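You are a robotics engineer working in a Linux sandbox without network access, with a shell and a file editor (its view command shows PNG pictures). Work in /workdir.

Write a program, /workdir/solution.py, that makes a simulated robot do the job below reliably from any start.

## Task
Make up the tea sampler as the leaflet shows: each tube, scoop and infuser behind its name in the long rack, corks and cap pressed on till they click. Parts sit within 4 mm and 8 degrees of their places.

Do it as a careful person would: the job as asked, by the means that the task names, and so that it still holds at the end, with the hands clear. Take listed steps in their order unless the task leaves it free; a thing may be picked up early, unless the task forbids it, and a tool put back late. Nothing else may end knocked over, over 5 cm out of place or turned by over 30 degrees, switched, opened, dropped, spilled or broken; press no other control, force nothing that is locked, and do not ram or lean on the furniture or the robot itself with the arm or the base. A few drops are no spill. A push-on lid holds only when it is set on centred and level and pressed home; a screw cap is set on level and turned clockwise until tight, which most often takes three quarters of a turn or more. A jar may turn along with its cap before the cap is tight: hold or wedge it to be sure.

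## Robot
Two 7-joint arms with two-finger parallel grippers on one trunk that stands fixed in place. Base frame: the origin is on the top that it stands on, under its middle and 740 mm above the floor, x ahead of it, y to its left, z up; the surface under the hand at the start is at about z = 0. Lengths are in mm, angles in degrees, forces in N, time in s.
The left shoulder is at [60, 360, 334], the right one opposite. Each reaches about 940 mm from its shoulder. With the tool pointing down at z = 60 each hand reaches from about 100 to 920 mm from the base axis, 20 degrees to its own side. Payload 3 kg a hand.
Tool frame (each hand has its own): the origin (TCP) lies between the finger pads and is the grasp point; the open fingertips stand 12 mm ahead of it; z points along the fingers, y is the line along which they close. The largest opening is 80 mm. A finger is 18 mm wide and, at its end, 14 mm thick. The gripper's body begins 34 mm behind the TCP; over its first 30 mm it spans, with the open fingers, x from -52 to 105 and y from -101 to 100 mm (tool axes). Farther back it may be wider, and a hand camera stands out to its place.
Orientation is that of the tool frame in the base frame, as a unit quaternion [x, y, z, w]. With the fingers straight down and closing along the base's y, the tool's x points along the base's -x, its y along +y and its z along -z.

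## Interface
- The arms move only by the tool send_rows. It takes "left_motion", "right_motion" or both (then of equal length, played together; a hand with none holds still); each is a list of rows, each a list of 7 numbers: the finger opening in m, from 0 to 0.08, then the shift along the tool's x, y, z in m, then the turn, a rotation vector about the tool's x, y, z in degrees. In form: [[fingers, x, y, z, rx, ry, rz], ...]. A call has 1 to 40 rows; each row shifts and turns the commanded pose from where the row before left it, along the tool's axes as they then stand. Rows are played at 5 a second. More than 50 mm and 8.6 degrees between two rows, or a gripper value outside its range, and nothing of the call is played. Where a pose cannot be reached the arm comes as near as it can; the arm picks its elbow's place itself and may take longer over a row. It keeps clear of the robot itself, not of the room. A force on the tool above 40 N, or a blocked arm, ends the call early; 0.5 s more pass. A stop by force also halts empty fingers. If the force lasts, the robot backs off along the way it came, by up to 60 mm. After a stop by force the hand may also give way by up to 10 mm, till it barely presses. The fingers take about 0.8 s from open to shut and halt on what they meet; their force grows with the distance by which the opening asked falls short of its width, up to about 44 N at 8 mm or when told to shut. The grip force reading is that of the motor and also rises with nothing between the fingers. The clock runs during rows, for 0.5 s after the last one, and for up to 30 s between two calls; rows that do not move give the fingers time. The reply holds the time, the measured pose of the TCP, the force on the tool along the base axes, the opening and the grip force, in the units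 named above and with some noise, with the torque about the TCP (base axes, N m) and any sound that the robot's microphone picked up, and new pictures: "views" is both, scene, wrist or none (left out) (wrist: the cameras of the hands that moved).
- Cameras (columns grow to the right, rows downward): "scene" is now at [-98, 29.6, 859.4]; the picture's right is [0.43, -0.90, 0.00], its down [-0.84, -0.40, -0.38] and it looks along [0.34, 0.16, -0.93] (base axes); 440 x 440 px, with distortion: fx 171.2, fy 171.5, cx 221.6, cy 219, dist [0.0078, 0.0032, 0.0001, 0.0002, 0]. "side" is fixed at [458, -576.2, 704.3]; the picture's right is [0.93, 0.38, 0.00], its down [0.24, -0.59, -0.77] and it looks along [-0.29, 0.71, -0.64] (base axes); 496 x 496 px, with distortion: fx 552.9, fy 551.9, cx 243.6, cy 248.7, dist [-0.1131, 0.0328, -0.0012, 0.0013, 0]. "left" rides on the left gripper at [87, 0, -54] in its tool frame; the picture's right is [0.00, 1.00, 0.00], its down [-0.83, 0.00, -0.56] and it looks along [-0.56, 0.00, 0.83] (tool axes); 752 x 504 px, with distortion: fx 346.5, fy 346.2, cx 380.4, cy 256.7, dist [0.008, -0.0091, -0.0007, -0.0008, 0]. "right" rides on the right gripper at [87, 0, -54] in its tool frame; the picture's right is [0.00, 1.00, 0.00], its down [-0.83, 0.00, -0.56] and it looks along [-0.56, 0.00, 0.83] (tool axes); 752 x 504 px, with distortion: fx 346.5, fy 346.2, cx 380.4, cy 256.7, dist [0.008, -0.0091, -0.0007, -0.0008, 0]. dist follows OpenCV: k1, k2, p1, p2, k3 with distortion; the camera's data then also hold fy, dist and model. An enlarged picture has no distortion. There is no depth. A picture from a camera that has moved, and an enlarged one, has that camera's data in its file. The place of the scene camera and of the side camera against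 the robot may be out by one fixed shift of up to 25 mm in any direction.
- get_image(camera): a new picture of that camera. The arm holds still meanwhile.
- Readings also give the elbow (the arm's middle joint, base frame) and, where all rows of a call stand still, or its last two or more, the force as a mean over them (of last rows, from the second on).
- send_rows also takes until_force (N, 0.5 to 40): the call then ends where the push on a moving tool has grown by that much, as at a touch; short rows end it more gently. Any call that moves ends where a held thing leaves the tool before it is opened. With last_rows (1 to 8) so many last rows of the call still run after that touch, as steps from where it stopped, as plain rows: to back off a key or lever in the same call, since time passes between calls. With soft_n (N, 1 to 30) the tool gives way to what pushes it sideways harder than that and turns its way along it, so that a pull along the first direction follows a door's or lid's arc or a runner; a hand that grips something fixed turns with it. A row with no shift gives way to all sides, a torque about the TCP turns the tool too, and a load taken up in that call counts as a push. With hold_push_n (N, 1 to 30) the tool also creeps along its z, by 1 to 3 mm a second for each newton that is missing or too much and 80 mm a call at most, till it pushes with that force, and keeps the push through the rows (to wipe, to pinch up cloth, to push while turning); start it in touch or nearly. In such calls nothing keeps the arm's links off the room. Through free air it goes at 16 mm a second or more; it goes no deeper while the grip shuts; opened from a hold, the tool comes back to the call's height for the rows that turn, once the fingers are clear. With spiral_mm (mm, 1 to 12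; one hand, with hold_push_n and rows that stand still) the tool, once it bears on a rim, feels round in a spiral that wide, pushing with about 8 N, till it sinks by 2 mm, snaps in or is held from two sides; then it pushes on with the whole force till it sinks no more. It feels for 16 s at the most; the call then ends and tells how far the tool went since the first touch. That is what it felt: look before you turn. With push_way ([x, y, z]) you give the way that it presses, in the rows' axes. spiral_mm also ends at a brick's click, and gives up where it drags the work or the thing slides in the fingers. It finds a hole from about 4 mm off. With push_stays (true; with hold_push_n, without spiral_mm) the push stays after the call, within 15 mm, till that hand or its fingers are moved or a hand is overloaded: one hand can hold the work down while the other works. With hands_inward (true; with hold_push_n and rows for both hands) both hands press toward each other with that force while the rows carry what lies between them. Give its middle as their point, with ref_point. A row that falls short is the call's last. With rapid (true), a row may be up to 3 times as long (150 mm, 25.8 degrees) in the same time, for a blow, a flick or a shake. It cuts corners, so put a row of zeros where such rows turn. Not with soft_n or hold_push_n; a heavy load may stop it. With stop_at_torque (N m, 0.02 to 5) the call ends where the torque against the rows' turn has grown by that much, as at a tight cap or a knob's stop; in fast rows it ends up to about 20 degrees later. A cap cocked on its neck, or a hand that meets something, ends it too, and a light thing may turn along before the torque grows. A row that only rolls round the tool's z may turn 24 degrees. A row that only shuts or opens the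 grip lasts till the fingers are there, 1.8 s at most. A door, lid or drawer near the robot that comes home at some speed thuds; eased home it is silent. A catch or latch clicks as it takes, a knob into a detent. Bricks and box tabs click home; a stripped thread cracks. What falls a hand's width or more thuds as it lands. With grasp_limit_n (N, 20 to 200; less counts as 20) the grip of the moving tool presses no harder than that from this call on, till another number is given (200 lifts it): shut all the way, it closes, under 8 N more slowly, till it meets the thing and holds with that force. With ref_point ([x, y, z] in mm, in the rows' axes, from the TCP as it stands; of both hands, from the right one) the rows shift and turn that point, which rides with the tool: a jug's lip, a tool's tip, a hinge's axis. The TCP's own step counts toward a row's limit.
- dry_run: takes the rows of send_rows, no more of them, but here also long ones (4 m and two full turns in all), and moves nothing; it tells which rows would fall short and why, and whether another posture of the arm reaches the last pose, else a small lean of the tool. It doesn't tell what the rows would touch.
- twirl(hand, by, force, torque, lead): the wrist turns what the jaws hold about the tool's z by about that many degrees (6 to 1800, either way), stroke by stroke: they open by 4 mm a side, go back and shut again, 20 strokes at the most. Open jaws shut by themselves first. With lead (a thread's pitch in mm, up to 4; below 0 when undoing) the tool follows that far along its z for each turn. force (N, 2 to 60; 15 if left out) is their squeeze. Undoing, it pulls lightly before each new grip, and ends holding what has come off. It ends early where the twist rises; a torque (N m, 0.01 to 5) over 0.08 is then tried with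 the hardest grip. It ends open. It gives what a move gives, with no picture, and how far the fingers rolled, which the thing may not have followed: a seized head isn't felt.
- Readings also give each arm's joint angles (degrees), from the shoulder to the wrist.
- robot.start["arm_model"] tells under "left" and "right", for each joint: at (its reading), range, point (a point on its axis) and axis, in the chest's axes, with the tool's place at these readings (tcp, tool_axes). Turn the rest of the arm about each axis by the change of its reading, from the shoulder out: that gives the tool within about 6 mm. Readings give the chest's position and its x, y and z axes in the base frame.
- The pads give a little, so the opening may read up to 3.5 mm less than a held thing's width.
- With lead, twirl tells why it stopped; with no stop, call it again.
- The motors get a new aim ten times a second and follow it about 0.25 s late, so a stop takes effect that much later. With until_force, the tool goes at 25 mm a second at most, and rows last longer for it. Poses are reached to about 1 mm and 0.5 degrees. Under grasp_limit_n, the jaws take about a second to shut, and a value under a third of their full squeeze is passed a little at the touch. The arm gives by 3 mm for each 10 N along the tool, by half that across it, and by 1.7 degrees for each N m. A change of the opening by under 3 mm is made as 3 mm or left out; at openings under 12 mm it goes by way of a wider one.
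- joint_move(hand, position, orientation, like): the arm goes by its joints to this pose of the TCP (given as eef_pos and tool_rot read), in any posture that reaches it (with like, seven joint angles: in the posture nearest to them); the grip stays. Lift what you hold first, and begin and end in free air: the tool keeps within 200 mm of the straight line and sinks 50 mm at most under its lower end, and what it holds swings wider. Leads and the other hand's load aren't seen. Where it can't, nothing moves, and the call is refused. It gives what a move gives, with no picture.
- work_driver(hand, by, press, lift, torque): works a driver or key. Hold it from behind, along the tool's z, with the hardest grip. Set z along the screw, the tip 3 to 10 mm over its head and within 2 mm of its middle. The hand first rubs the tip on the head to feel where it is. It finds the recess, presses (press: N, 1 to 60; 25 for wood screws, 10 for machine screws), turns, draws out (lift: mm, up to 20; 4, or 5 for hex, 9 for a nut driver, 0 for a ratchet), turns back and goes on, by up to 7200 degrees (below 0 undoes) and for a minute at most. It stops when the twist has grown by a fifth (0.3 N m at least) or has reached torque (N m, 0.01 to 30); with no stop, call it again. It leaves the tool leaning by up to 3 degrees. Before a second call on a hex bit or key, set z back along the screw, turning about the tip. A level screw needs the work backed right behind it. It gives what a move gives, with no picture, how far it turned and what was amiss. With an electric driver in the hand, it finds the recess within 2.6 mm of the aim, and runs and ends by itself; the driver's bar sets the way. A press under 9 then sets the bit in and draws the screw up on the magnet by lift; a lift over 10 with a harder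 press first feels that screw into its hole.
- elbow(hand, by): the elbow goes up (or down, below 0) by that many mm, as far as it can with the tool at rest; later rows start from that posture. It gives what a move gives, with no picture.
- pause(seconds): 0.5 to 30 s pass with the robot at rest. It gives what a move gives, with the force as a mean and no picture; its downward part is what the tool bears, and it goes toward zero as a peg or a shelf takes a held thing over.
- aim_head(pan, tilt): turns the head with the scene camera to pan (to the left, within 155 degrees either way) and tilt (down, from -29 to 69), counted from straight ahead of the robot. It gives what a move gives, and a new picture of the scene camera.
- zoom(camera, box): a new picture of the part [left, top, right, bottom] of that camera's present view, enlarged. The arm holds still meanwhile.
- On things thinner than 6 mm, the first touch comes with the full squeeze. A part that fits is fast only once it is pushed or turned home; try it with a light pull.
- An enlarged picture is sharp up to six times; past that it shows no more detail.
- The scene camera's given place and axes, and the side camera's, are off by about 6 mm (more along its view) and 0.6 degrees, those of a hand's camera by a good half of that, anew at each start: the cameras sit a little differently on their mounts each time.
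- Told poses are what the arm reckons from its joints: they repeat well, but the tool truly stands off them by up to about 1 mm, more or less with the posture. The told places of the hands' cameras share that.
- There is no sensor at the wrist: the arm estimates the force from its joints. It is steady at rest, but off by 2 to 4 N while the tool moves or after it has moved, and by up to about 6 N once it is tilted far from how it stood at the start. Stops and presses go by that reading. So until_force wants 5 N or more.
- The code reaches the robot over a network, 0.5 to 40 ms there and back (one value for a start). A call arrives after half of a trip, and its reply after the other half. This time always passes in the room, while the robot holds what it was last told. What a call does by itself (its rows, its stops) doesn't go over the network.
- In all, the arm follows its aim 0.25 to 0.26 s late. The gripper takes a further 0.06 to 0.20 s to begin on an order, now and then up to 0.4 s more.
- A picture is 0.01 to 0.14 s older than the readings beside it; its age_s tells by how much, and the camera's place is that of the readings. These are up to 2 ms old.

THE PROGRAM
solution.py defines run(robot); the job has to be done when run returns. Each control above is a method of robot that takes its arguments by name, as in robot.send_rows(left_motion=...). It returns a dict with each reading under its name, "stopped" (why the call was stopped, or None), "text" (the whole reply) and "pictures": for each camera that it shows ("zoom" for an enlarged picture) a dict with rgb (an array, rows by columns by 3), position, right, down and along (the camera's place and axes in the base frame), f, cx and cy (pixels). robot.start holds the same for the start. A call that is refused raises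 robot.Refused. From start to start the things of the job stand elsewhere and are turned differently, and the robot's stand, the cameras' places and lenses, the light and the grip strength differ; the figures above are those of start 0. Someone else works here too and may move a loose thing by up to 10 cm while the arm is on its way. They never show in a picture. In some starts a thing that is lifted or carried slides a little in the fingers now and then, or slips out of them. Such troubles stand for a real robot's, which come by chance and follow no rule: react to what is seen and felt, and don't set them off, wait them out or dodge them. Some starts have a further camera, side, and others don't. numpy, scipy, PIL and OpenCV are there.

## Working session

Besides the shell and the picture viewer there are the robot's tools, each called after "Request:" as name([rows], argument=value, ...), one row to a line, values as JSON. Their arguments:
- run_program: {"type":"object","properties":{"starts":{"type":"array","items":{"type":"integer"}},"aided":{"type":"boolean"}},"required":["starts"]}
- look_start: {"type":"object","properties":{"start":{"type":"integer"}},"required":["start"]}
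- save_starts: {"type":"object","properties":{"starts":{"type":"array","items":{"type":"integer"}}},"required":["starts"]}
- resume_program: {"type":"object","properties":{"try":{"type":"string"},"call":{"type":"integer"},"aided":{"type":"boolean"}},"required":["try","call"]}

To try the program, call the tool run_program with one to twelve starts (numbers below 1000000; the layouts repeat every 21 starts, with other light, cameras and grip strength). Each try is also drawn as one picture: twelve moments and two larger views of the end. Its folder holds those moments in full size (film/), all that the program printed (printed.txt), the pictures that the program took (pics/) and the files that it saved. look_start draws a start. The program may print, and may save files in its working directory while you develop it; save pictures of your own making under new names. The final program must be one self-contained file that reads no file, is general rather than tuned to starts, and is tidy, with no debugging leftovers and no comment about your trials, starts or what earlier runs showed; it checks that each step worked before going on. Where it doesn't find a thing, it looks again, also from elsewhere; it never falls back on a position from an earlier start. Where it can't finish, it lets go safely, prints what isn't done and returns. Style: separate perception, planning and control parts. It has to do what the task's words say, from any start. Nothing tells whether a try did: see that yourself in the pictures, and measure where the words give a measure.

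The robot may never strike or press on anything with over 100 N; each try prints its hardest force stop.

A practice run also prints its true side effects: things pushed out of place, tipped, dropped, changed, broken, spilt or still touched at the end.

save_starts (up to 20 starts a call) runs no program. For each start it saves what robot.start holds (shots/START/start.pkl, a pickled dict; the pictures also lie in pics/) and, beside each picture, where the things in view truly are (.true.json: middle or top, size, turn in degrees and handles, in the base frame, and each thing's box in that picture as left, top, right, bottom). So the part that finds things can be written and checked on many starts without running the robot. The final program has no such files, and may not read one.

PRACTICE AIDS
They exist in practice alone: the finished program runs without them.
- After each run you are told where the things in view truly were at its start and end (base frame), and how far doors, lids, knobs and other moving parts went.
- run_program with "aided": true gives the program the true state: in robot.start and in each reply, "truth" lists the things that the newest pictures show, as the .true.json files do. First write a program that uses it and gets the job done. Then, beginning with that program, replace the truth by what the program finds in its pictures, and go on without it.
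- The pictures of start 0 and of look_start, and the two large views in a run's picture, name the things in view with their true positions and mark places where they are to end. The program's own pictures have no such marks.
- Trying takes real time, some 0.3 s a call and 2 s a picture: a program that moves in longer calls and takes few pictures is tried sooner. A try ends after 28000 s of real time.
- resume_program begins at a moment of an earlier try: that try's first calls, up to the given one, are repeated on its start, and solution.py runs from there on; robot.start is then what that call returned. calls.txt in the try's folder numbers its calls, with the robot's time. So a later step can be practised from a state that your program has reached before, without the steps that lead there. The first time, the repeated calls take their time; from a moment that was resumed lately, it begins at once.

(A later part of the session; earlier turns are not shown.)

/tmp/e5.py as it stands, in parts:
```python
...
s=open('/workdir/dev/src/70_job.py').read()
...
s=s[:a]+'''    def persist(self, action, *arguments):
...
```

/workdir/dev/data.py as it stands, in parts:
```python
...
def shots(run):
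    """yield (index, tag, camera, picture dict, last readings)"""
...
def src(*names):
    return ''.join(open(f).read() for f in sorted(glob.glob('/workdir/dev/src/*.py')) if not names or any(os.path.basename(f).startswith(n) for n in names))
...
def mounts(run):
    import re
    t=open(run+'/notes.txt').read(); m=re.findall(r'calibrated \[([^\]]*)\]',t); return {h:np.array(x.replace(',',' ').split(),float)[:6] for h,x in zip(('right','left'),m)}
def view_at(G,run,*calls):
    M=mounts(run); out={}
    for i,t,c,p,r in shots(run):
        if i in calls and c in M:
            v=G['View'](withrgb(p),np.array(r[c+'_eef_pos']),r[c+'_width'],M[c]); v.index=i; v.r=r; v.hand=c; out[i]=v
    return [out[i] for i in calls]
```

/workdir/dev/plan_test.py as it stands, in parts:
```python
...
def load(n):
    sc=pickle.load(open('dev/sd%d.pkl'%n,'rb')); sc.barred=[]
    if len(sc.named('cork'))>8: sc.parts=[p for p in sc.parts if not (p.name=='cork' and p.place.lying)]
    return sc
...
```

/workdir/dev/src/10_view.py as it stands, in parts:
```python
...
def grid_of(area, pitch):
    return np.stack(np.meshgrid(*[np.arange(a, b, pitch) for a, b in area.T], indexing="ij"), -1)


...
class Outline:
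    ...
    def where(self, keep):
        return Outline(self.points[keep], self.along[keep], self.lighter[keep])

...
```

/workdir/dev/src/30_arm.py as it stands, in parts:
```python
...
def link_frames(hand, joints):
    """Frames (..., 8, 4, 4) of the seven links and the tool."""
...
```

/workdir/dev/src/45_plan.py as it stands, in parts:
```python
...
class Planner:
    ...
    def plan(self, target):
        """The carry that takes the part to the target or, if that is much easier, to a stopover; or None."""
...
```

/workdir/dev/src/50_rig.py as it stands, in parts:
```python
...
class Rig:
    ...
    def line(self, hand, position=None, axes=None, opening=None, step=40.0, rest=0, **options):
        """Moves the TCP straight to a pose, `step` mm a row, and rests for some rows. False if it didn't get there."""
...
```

```bash
cd /workdir; cat > dev/an32.py <<'E'
import sys,re; sys.path.insert(0,'dev')
from data import *
exec(src()); np.set_printoptions(precision=0,suppress=True,linewidth=200)
rows=[]
for run in sorted(glob.glob('runs/01[6789]_start*')+glob.glob('runs/02*_start*')):
    if not os.path.exists(run+'/log.pkl'): continue
    log=pickle.load(open(run+'/log.pkl','rb')); last=None
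    for c,(name,k,r,t) in enumerate(log):
        if name=='joint_move':
            h=k['hand']; a=np.array(last[h+'_joint angles']); b=np.array(k['like'])
            rows.append((run[5:8]+run[14:],c,h,a,b,None if 'refused' in r else np.array(r[h+'_joint angles']),last[h+'_width']))
        if 'left_eef_pos' in r: last=r
pickle.dump(rows,open('/tmp/jm.pkl','wb'))
X=[r for r in rows if r[3][1]*r[4][1]<0]; print(len(X))
for r in X:
    if abs(r[3][2])>55 or abs(r[4][2])>55:
        F=link_frames(r[2],np.array([r[3],r[4]])); print(r[0],r[1],r[2][0],r[3][:3],r[4][:3],'REF' if r[5] is None else (r[5]-r[4])[:3],'elbow',F[0,3,:3,3],F[1,3,:3,3],'tcp',F[1,7,:3,3],round(r[6]))
E
python3 dev/an32.py | cut -c1-190 | head -40
```

```text
466
01742 21 r [-10. -11.  56.] [ 2.  8. 73.] [0. 0. 0.] elbow [  59. -290.  653.] [ 123. -279.  644.] tcp [199. 120. 225.] 80
01742 27 r [12. 34. 67.] [  6. -14.  34.] [ 1.  0. -1.] elbow [ 242. -245.  580.] [  45. -316.  657.] tcp [518. -15. 568.] 80
01742 62 r [ 20. -10.  11.] [27. 28. 62.] [-1.  0. -1.] elbow [  79. -336.  659.] [ 190. -213.  595.] tcp [ 97. 227. 185.] 38
01742 72 r [26. 28. 60.] [26. -5. 28.] [-6. -0.  6.] elbow [ 193. -215.  595.] [  84. -304.  655.] tcp [363.  97. 290.] 26
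01742 92 r [-11. -61.  55.] [24. 46. 64.] [ 0. -0. -0.] elbow [-176. -248.  530.] [ 263. -190.  526.] tcp [209. 306. 242.] 26
01742 103 r [24. 46. 63.] [12. -8. 31.] [-3. -1.  2.] elbow [ 259. -189.  529.] [  75. -313.  657.] tcp [511.  41. 599.] 37
01744 21 r [-11. -11.  56.] [17. 25. 53.] [ 1. -0. -1.] elbow [  59. -290.  653.] [ 211. -245.  600.] tcp [309. 174. 225.] 80
01744 27 r [21. 49. 63.] [11. -6. 31.] [-2. -0.  1.] elbow [ 280. -197.  512.] [  86. -311.  656.] tcp [539.   9. 602.] 80
01744 103 r [-23. -58.  58.] [34. 36. 43.] [ 2. -1. -2.] elbow [-137. -199.  538.] [ 223. -181.  553.] tcp [306. 277. 240.] 26
01744 150 l [ 83.  10. -16.] [ 94. -54. -57.] [-2.  2.  1.] elbow [100. 231. 631.] [144. 584. 556.] tcp [309. 205. 242.] 26
01744 330 l [-67. -15.  88.] [-91.  17. 107.] REF elbow [106. 256. 640.] [137. 431. 643.] tcp [422. 183. 202.] 26
01744 331 l [-67. -15.  88.] [-78.   9.  97.] REF elbow [106. 256. 640.] [148. 384. 648.] tcp [466. 151. 203.] 26
01744 332 l [-67. -15.  88.] [-88.  19.  96.] REF elbow [106. 256. 640.] [145. 450. 636.] tcp [455. 237. 196.] 26
01744 333 l [-67. -15.  88.] [-82.  11. 108.] [ 4.  4. -4.] elbow [106. 256. 640.] [142. 381. 649.] tcp [372. 133. 190.] 26
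01744 352 l [-77.  21.  93.] [-48.  -2.  51.] [-6. -0.  6.] elbow [165. 451. 630.] [134. 348. 652.] tcp [464. 399. 271.] 38
01744 418 r [-11. -11.  56.] [20. 30. 60.] [ 1. -1. -1.] elbow [  56. -289.  653.] [ 216. -226.  588.] tcp [173. 193. 174.] 80
01744 430 r [23. 30. 57.] [ 11. -16.  29.] [ 0.  0. -0.] elbow [ 213. -221.  587.] [  34. -325.  658.] tcp [505.  -8. 562.] 11
01744 449 r [-10. -11.  56.] [20. 30. 60.] [ 1. -1. -1.] elbow [  60. -291.  653.] [ 216. -227.  588.] tcp [173. 192. 174.] 80
01744 454 r [23. 30. 57.] [ 11. -16.  29.] [ 0. -0. -0.] elbow [ 213. -221.  586.] [  34. -325.  658.] tcp [505.  -7. 561.] 38
01745 21 r [-10. -11.  56.] [35. 35. 46.] [-0.  0.  1.] elbow [  59. -290.  653.] [ 215. -180.  559.] tcp [254. 263. 225.] 80
01745 200 r [ -4. -44.  58.] [17.  6. 57.] [-1.  0.  1.] elbow [-123. -278.  592.] [ 117. -270.  643.] tcp [237. 181. 334.] 26
01745 212 r [32. 44. 55.] [16. -9. 28.] [-3. -0.  2.] elbow [ 240. -170.  530.] [  71. -317.  658.] tcp [507.  21. 635.] 37
01745 372 l [ 52.  -2. -77.] [ 72.  45. -95.] [ 1. -2. -0.] elbow [129. 403. 650.] [205. 177. 563.] tcp [424. 550. 211.] 38
01745 698 r [ 2. 36. 71.] [  1. -13.  35.] [ 0.  0. -0.] elbow [ 266. -277.  574.] [  54. -312.  657.] tcp [540. -50. 519.] 32
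01746 21 r [-11. -11.  56.] [25. 21. 47.] [ 1. -0. -1.] elbow [  57. -290.  653.] [ 185. -235.  609.] tcp [276. 181. 225.] 80
01746 27 r [27. 44. 57.] [13. -9. 28.] [-3. -0.  3.] elbow [ 254. -185.  530.] [  72. -317.  657.] tcp [526.  13. 620.] 80
01746 52 r [10. -2. 63.] [21. 40. 71.] [-1.  1.  1.] elbow [  75. -283.  651.] [ 243. -208.  558.] tcp [222. 269. 308.] 26
01746 178 r [ -8. -60.  60.] [31. 24. 42.] [ 1. -0. -1.] elbow [-181. -253.  526.] [ 188. -218.  599.] tcp [278. 223. 240.] 26
01746 322 r [-11. -11.  57.] [20. 37. 60.] [-0.  0.  0.] elbow [  57. -289.  653.] [ 245. -219.  563.] tcp [136. 248. 177.] 80
01746 383 r [-11. -11.  56.] [ 1. 14. 61.] [ 2. -1. -2.] elbow [  57. -290.  653.] [ 176. -286.  630.] tcp [314. 125. 237.] 80
01746 426 r [16. 46. 58.] [ 8. -8. 29.] [-1. -0.  1.] elbow [ 290. -222.  521.] [  82. -317.  657.] tcp [570.  10. 576.] 11
01749 25 r [  8. -17.  45.] [-15.   5.  77.] [ 4. -1. -4.] elbow [  14. -308.  653.] [ 126. -294.  647.] tcp [304.  29. 227.] 80
01749 30 r [-25.   0.  82.] [-13. -31.  38.] [ 0.  0. -0.] elbow [ 107. -292.  650.] [ -35. -286.  638.] tcp [499. -98. 667.] 80
01749 35 l [ -6. -26.  33.] [-25.   7.  79.] [ 1. -0. -1.] elbow [-12. 308. 648.] [142. 309. 646.] tcp [400. -43. 263.] 80
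01749 65 l [-40.  29.  82.] [-17. -27.  35.] [-1. -0.  1.] elbow [236. 402. 606.] [ -5. 291. 647.] tcp [506. 187. 616.] 37
01749 144 r [-26.  30.  84.] [-13. -17.  48.] [ 0. -0. -0.] elbow [ 245. -360.  603.] [  34. -290.  652.] tcp [ 471. -134.  414.] 37
01749 172 l [-6. 17. 63.] [ -7. -25.  24.] [-1.  0.  1.] elbow [197. 301. 624.] [ -2. 318. 652.] tcp [512. 221. 652.] 37
01749 199 r [  1. -56.  60.] [46. 26. 29.] [-1.  0.  1.] elbow [-179. -291.  545.] [ 175. -186.  585.] tcp [258. 292. 242.] 37
01749 384 r [-36.   4.  71.] [-14. -32.  36.] [ 1.  0. -1.] elbow [ 146. -325.  647.] [ -36. -286.  637.] tcp [ 523. -129.  607.] 0
```

```bash
cd /workdir; grep "again" runs/018_start62/notes.txt | head -1 | cut -c1-400; cat > dev/an33.py <<'E'
import sys,re; sys.path.insert(0,'dev')
from data import *; from mont import montage
exec(src()); np.set_printoptions(precision=0,suppress=True,linewidth=200)
run='runs/018_start62'; L=open(run+'/notes.txt').read().split('\n')
a=[int(l.split()[0]) for l in L if 'SETBACK' in l][0]; b=[int(l.split()[0]) for l in L if 'again' in l][0]
calls=[i for i,t,c,p,r in shots(run) if a<i<=b]; V=view_at(globals(),run,*calls)
grid=grid_of(np.array([[-250.,-800],[700,830]]),2.0); ims=[]
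P=[v.plan(grid,0.) for v in V]; cnt=sum(s*1 for c,s in P); st=np.array([np.where(s[...,None],c,np.nan) for c,s in P]); m=np.nan_to_num(np.nanmedian(st,0))
im=m[::-1,::-1,::-1].astype(np.uint8).copy(); c2=(cnt[::-1,::-1]*40).astype(np.uint8)
for x in (-100,0): cv2.line(im,(0,int((700-x)/2)),(900,int((700-x)/2)),(0,255,0),1)
cv2.imwrite('v/a.png',np.vstack([im,np.repeat(c2[...,None],3,2)]))
E
python3 dev/an33.py 2>&1 | grep -v Warn
```

```text
285 again 18 [([461.0, 141.0, 13.0], False), ([84.0, 49.0, 14.0], False), ([431.0, -114.0, 13.0], False), ([104.0, -109.0, 14.0], False), ([349.0, -29.0, 14.0], False), ([144.0, -14.0, 14.0], False), ([93.0, -22.0, 14.0], False), ([182.0, -144.0, 13.0], False)]
  P=[v.plan(grid,0.) for v in V]; cnt=sum(s*1 for c,s in P); st=np.array([np.where(s[...,None],c,np.nan) for c,s in P]); m=np.nan_to_num(np.nanmedian(st,0))
```

View /workdir/v/a.png

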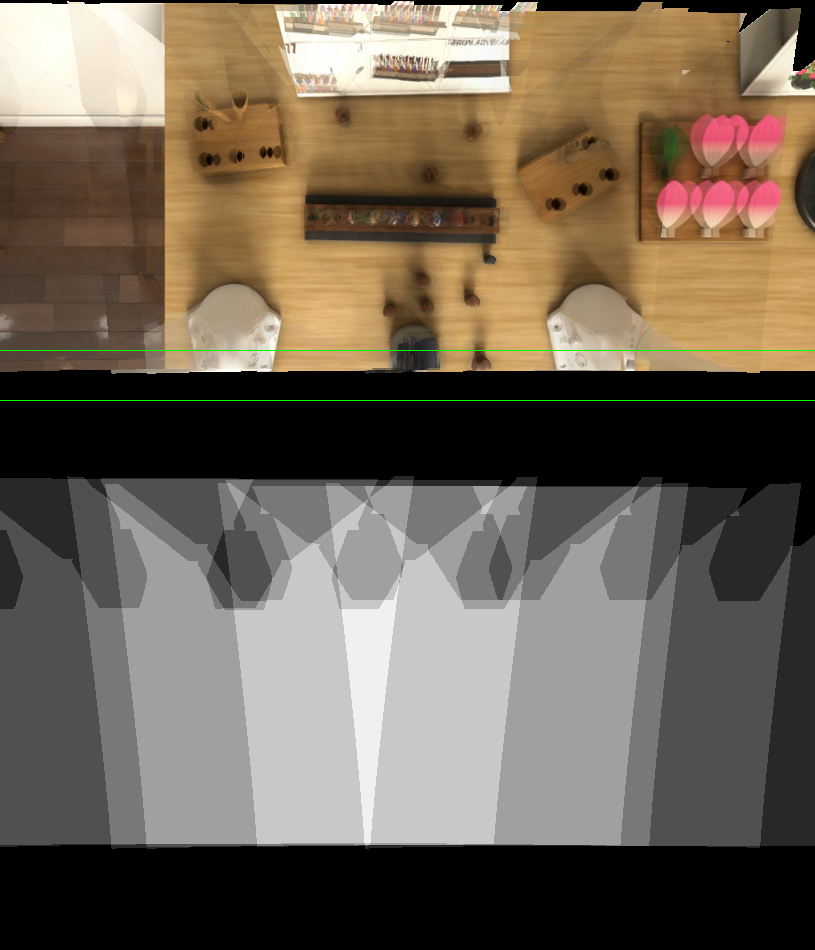

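```bash
cd /workdir && wc -l dev/src/*.py && cat dev/src/00_head.py dev/src/10_view.py
```

```text
  112 dev/src/00_head.py
  185 dev/src/10_view.py
  155 dev/src/15_shapes.py
  218 dev/src/20_find.py
  200 dev/src/25_scene.py
  134 dev/src/30_arm.py
  134 dev/src/35_route.py
   17 dev/src/40_reach.py
  295 dev/src/45_plan.py
   86 dev/src/50_rig.py
  270 dev/src/60_skills.py
  140 dev/src/70_job.py
 1946 total
"""Makes up the tea sampler in the leaflet's order: tubes, corks, scoop, infuser, cap.

Parts of this file: geometry, perception, planning, control, and the job itself.
Lengths are in mm and angles in degrees, in the robot's base frame unless said otherwise.
"""
import copy
import itertools
from contextlib import suppress
from dataclasses import dataclass, field, replace
from functools import cached_property

import cv2
import numpy as np
from scipy import ndimage
from scipy.optimize import least_squares, linear_sum_assignment
from scipy.sparse.csgraph import dijkstra
from scipy.spatial.transform import Rotation

HANDS = ("left", "right")
UP = np.array([0.0, 0.0, 1.0])


# ======================================================================== geometry

def turn_z(angle):
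    c, s = np.cos(np.radians(angle)), np.sin(np.radians(angle))
    return np.array([[c, -s, 0.0], [s, c, 0.0], [0.0, 0.0, 1.0]])


def turn_by(vector):
    """Rotation matrix of a rotation vector in degrees."""
    return Rotation.from_rotvec(vector, degrees=True).as_matrix()


def turn_of(matrix):
    """Rotation vector, in degrees, of a rotation matrix."""
    return Rotation.from_matrix(matrix).as_rotvec(degrees=True)


def wrap(angle):
    return (angle + 180.0) % 360.0 - 180.0


def dot(a, b):
    return (a * b).sum(-1)


def norm(a):
    return np.linalg.norm(a, axis=-1)


def at_height(xy, z):
    return np.array([xy[0], xy[1], z], float)


def tool_axes(yaw, lean=0.0):
    """Fingers down, the camera facing `yaw`; a positive lean points the fingers that way too and lowers the camera."""
    return turn_z(yaw) @ np.diag([-1.0, 1.0, -1.0]) @ turn_by([0.0, -lean, 0.0])


@dataclass
class Block:
    """A box with rounded edges; with no width it is a rod, with no size a ball."""
    centre: np.ndarray
    half: tuple
    axes: np.ndarray = field(default_factory=lambda: np.eye(3))
    radius: float = 0.0

    def distance(self, points):
        inside = np.abs((points - self.centre) @ self.axes) - self.half
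        return norm(np.maximum(inside, 0)) + np.minimum(inside.max(-1), 0) - self.radius


@dataclass
class Can:
    """An upright cylinder."""
    centre: np.ndarray
    low: float
    high: float
    radius: float

    def distance(self, points):
        out = norm(points[..., :2] - self.centre[:2]) - self.radius
        over = np.maximum(points[..., 2] - self.high, self.low - points[..., 2])
        return np.hypot(np.maximum(out, 0), np.maximum(over, 0)) + np.minimum(np.maximum(out, over), 0)


def least_distance(points, blocks):
    return np.min([block.distance(points).min(-1) for block in blocks], 0)


def skin(x, y, z, pitch):
    """Points on the faces of the box that spans these three ranges."""
    ticks = [np.linspace(a, b, int(np.ceil((b - a) / pitch)) + 1) for a, b in (x, y, z)]
    grid = np.stack(np.meshgrid(*ticks, indexing="ij"), -1)
    outer = np.ones(grid.shape[:3], bool)
    outer[1:-1, 1:-1, 1:-1] = False
    return grid[outer]


HAND_BODY = np.concatenate([skin((-22, 22), (-102, 102), (-100, -34), 11), skin((-52, -28), (-19, 19), (-82, -42), 9),
                            skin((22, 72), (-6, 6), (-95, -68), 12), skin((76, 108), (-20, 20), (-76, -43), 9)])


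def finger_parts(opening):
    """Points on the tips and the shanks of both fingers, in the tool frame."""
    tip = skin((-9, 9), (0, 14), (-6, 12), 4.7)
    shank = np.concatenate([skin((-9.5, 9.5), (3, 16), (-12, -8), 6), skin((-10, 10), (7, 21), (-22, -18), 7),
                            skin((-11, 11), (6, 27), (-34, -28), 7)])
    return [(part + [0, opening / 2, 0]) * [1, side, 1] for side in (1, -1) for part in (tip, shank)]


# ======================================================================== perception: pictures and outlines

CAMERA_PLACE = np.array([87.0, 0.0, -53.6])  # of a hand's camera, in the tool frame
CAMERA_AXES = np.array([[0, 1, 0], [-0.8265, 0, -0.5629], [-0.5629, 0, 0.8265]]).T
CAMERA_SLANT = 34.3


class View:
    """A hand camera's picture, taken with the TCP at `tcp`.

    `mount` (shift and turn in the camera's axes) tells how the camera sits off its nominal place.
    """

    def __init__(self, picture, tcp, opening, mount):
        self.rgb = picture["rgb"].astype(np.float32)
        axes = np.stack([picture["right"], picture["down"], picture["along"]], 1)
        self.told_axes = Rotation.from_matrix(axes).as_matrix()
        self.tcp, self.tool_axes = tcp, self.told_axes @ CAMERA_AXES.T
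        self.told_position = tcp + self.tool_axes @ CAMERA_PLACE
        self.focal = np.array([picture["f"], picture.get("fy", picture["f"])], float)
        self.centre = np.array([picture["cx"], picture["cy"]], float)
        self.dist = np.array(picture.get("dist", np.zeros(5)), float)
        self.size = np.array(self.rgb.shape[1::-1])
        self.grey, self.white = self.rgb.mean(2), self.rgb.min(2)
        self.warmth, self.yellow = self.rgb @ np.float32([1, 0, -1]), self.rgb @ np.float32([-1.36, 4, -2.64])
        self.set_mount(mount)
        self.free = np.ones(self.grey.shape, np.uint8)  # zero where the fingers are in the way
        for part in finger_parts(opening):
            pixels = self.project(part @ self.tool_axes.T + tcp).astype(np.int32)
            cv2.fillConvexPoly(self.free, cv2.convexHull(pixels), 0)
        self.free = cv2.erode(self.free, np.ones((5, 5))).astype(np.float32)

    def set_mount(self, mount):
        self.position = self.told_position + self.told_axes @ mount[:3]
        self.axes = self.told_axes @ turn_by(mount[3:])

    def project(self, points):
        """Pixels of points; those behind the camera or far outside its field land far off the picture."""
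        local = (points - self.position) @ self.axes
        depth = np.maximum(local[..., 2], 1e-3)
        x, y = np.clip(local[..., 0] / depth, -2, 2), np.clip(local[..., 1] / depth, -2, 2)
        k1, k2, p1, p2, k3 = self.dist
        r2 = x * x + y * y
        held = np.minimum(r2, 3.0)
        gain = 1 + held * (k1 + held * (k2 + held * k3))
        bent = np.stack([x * gain + 2 * p1 * x * y + p2 * (r2 + 2 * x * x),
                         y * gain + p1 * (r2 + 2 * y * y) + 2 * p2 * x * y], -1)
        return bent * self.focal + self.centre

    def shows(self, pixels, border=2.0):
        return ((pixels >= border) & (pixels <= self.size - 1 - border)).all(-1) & (sample(self.free, pixels) > 0.5)

    def scale(self, point):
        """Pixels to a mm at this point."""
        return self.focal[0] / max((point - self.position) @ self.axes[:, 2], 1.0)

    def colours(self, points):
        """The colours at these points, and which of them the picture shows."""
        pixels = self.project(points)
        return sample(self.rgb, pixels), self.shows(pixels)

    def plan(self, grid, z):
        """The picture as a plan of the level z: colours, and where it is shown."""
        return self.colours(np.concatenate([grid, np.full(grid.shape[:2] + (1,), z)], -1))

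    @cached_property
    def wood(self):
        """The tint of the table in this picture."""
        colours, shown = self.plan(grid_of(np.array([[0, -450], [430, 450]]), 8.0), 0.0)
        return np.median(tint(colours[shown] if shown.any() else self.rgb.reshape(-1, 3)), 0)


def tint(colours):
    """Red and blue against green, on a log scale: the same in light and shade."""
    level = np.log(colours + 8)
    return level[..., ::2] - level[..., 1:2]


def grid_of(area, pitch):
    return np.stack(np.meshgrid(*[np.arange(a, b, pitch) for a, b in area.T], indexing="ij"), -1)


def in_sight(eyes, points, screens):
    """Which points can be seen from their eyes, past these blocks."""
    way = eyes - points
    rays = points[..., None, :] + np.arange(3.0, 170, 4)[:, None] * (way / norm(way)[..., None])[..., None, :]
    return least_distance(rays, screens) > 0


def sample(image, pixels):
    flat = pixels.reshape(-1, 2).astype(np.float32)
    padded = np.pad(flat, ((0, 256 - len(flat) % 256), (0, 0))).reshape(-1, 256, 2)
    values = cv2.remap(image, padded, None, cv2.INTER_LINEAR, borderMode=cv2.BORDER_REPLICATE)
    return values.reshape((-1,) + image.shape[2:])[:len(flat)].reshape(pixels.shape[:-1] + image.shape[2:])


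def ring(radius, z, count=36):
    angle = np.linspace(0, 2 * np.pi, count, endpoint=False)
    return np.stack([radius * np.cos(angle), radius * np.sin(angle), np.full(count, float(z))], 1)


@dataclass
class Outline:
    """Points on a thing's edges, each with the edge's direction and the way to its lighter side (zero: it has none)."""
    points: np.ndarray
    along: np.ndarray
    lighter: np.ndarray

    @staticmethod
    def circle(centre, radius, count=36, dark_inside=True):
        out = ring(1.0, 0, count)
        return Outline(centre + radius * out, np.cross(UP, out), out if dark_inside else -out)

    @staticmethod
    def line(a, b, lighter, count):
        a, b = np.array(a, float), np.array(b, float)
        return Outline(np.linspace(a, b, count), np.tile((b - a) / norm(b - a), (count, 1)),
                       np.tile(np.array(lighter, float), (count, 1)))

    @staticmethod
    def join(outlines):
        return Outline(*(np.concatenate([getattr(o, name) for o in outlines]) for name in ("points", "along", "lighter")))

    def where(self, keep):
        return Outline(self.points[keep], self.along[keep], self.lighter[keep])

    def placed(self, position, axes):
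        return Outline(self.points @ axes.T + position, self.along @ axes.T, self.lighter @ axes.T)


def find_edges(view, outline, reach, image=None):
    """For each outline point the nearest strong edge across it: pixel, normal, step in brightness (-1: not shown)."""
    pixels = view.project(outline.points)
    along = view.project(outline.points + 0.1 * outline.along) - pixels
    along /= np.maximum(norm(along), 1e-9)[:, None]
    normal = along[:, ::-1] * [1, -1]
    normal *= np.sign(dot(normal, view.project(outline.points + 0.1 * outline.lighter) - pixels))[:, None]
    offsets = np.arange(-np.ceil(reach) - 3, np.ceil(reach) + 3.1, 0.5)
    spots = pixels[:, None, None] + offsets[:, None, None] * normal[:, None, None] \
        + np.array([-1.0, 0, 1])[:, None] * along[:, None, None]
    profile = sample(view.grey if image is None else image, spots).mean(2)
    slope = 5 * ndimage.gaussian_filter1d(profile, 2.0, axis=1, order=1)
    peak = (slope >= np.roll(slope, 1, 1)) & (slope > np.roll(slope, -1, 1)) & (np.abs(offsets) <= reach)
    best = (np.where(peak, slope, 0) * np.exp(-0.5 * (offsets / reach) ** 2)).argmax(1).clip(1, len(offsets) - 2)
    rows = np.arange(len(best))
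    before, top, after = slope[rows, best - 1], slope[rows, best], slope[rows, best + 1]
    shift = offsets[best] + 0.25 * (after - before) / np.maximum(2 * top - before - after, 1e-6)
    step = np.where(view.shows(pixels, 4) & outline.lighter.any(1), np.where(peak[rows, best], top, 0).clip(0), -1)
    return pixels + np.where(step > 0, shift, 0)[:, None] * normal, normal, step


@dataclass
class Fit:
    values: np.ndarray
    support: float  # the share of the shown outline that lies on clear edges


def fit_outline(views, model, guess, spread, reaches, image="grey", faint=3.0):
    """Adjusts `guess` till the outline `model(values, view)` lies on the pictures' edges.

    `spread` is how far each value may be off; `reaches` are the search widths in pixels, round by round.
    """
    guess, spread = np.array(guess, float), np.array(spread, float)
    values = guess.copy()
    for reach in reaches:
        edges = [find_edges(view, model(values, view), reach, getattr(view, image)) for view in views]
        steps = np.concatenate([step for _, _, step in edges])
        clear = steps > faint

        def misfit(x):
            return np.concatenate([dot(view.project(model(x, view).points) - pixels, normal)
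                                   for view, (pixels, normal, _) in zip(views, edges)])

        off = misfit(values)
        slope = np.stack([(misfit(values + 0.01 * unit) - off) / 0.01 for unit in np.eye(len(values))], 1)
        change = np.zeros(len(values))
        for width in np.geomspace(reach, reach / 2.5 if reach > 2 else 0.4, 6):
            weight = clear / (1 + ((off + slope @ change) / width) ** 2) ** 2 / max(width, 1.0) ** 2
            change = np.linalg.solve(slope.T * weight @ slope + np.diag(spread ** -2.0),
                                     (guess - values) / spread ** 2 - slope.T * weight @ off)
        values = values + change
    on_edge = np.sum(clear & (np.abs(off + slope @ change) < max(reaches[-1] / 2, 1.0)))
    return Fit(values, on_edge / max(np.sum(steps >= 0), len(steps) / (2 * len(views)), 1))
```

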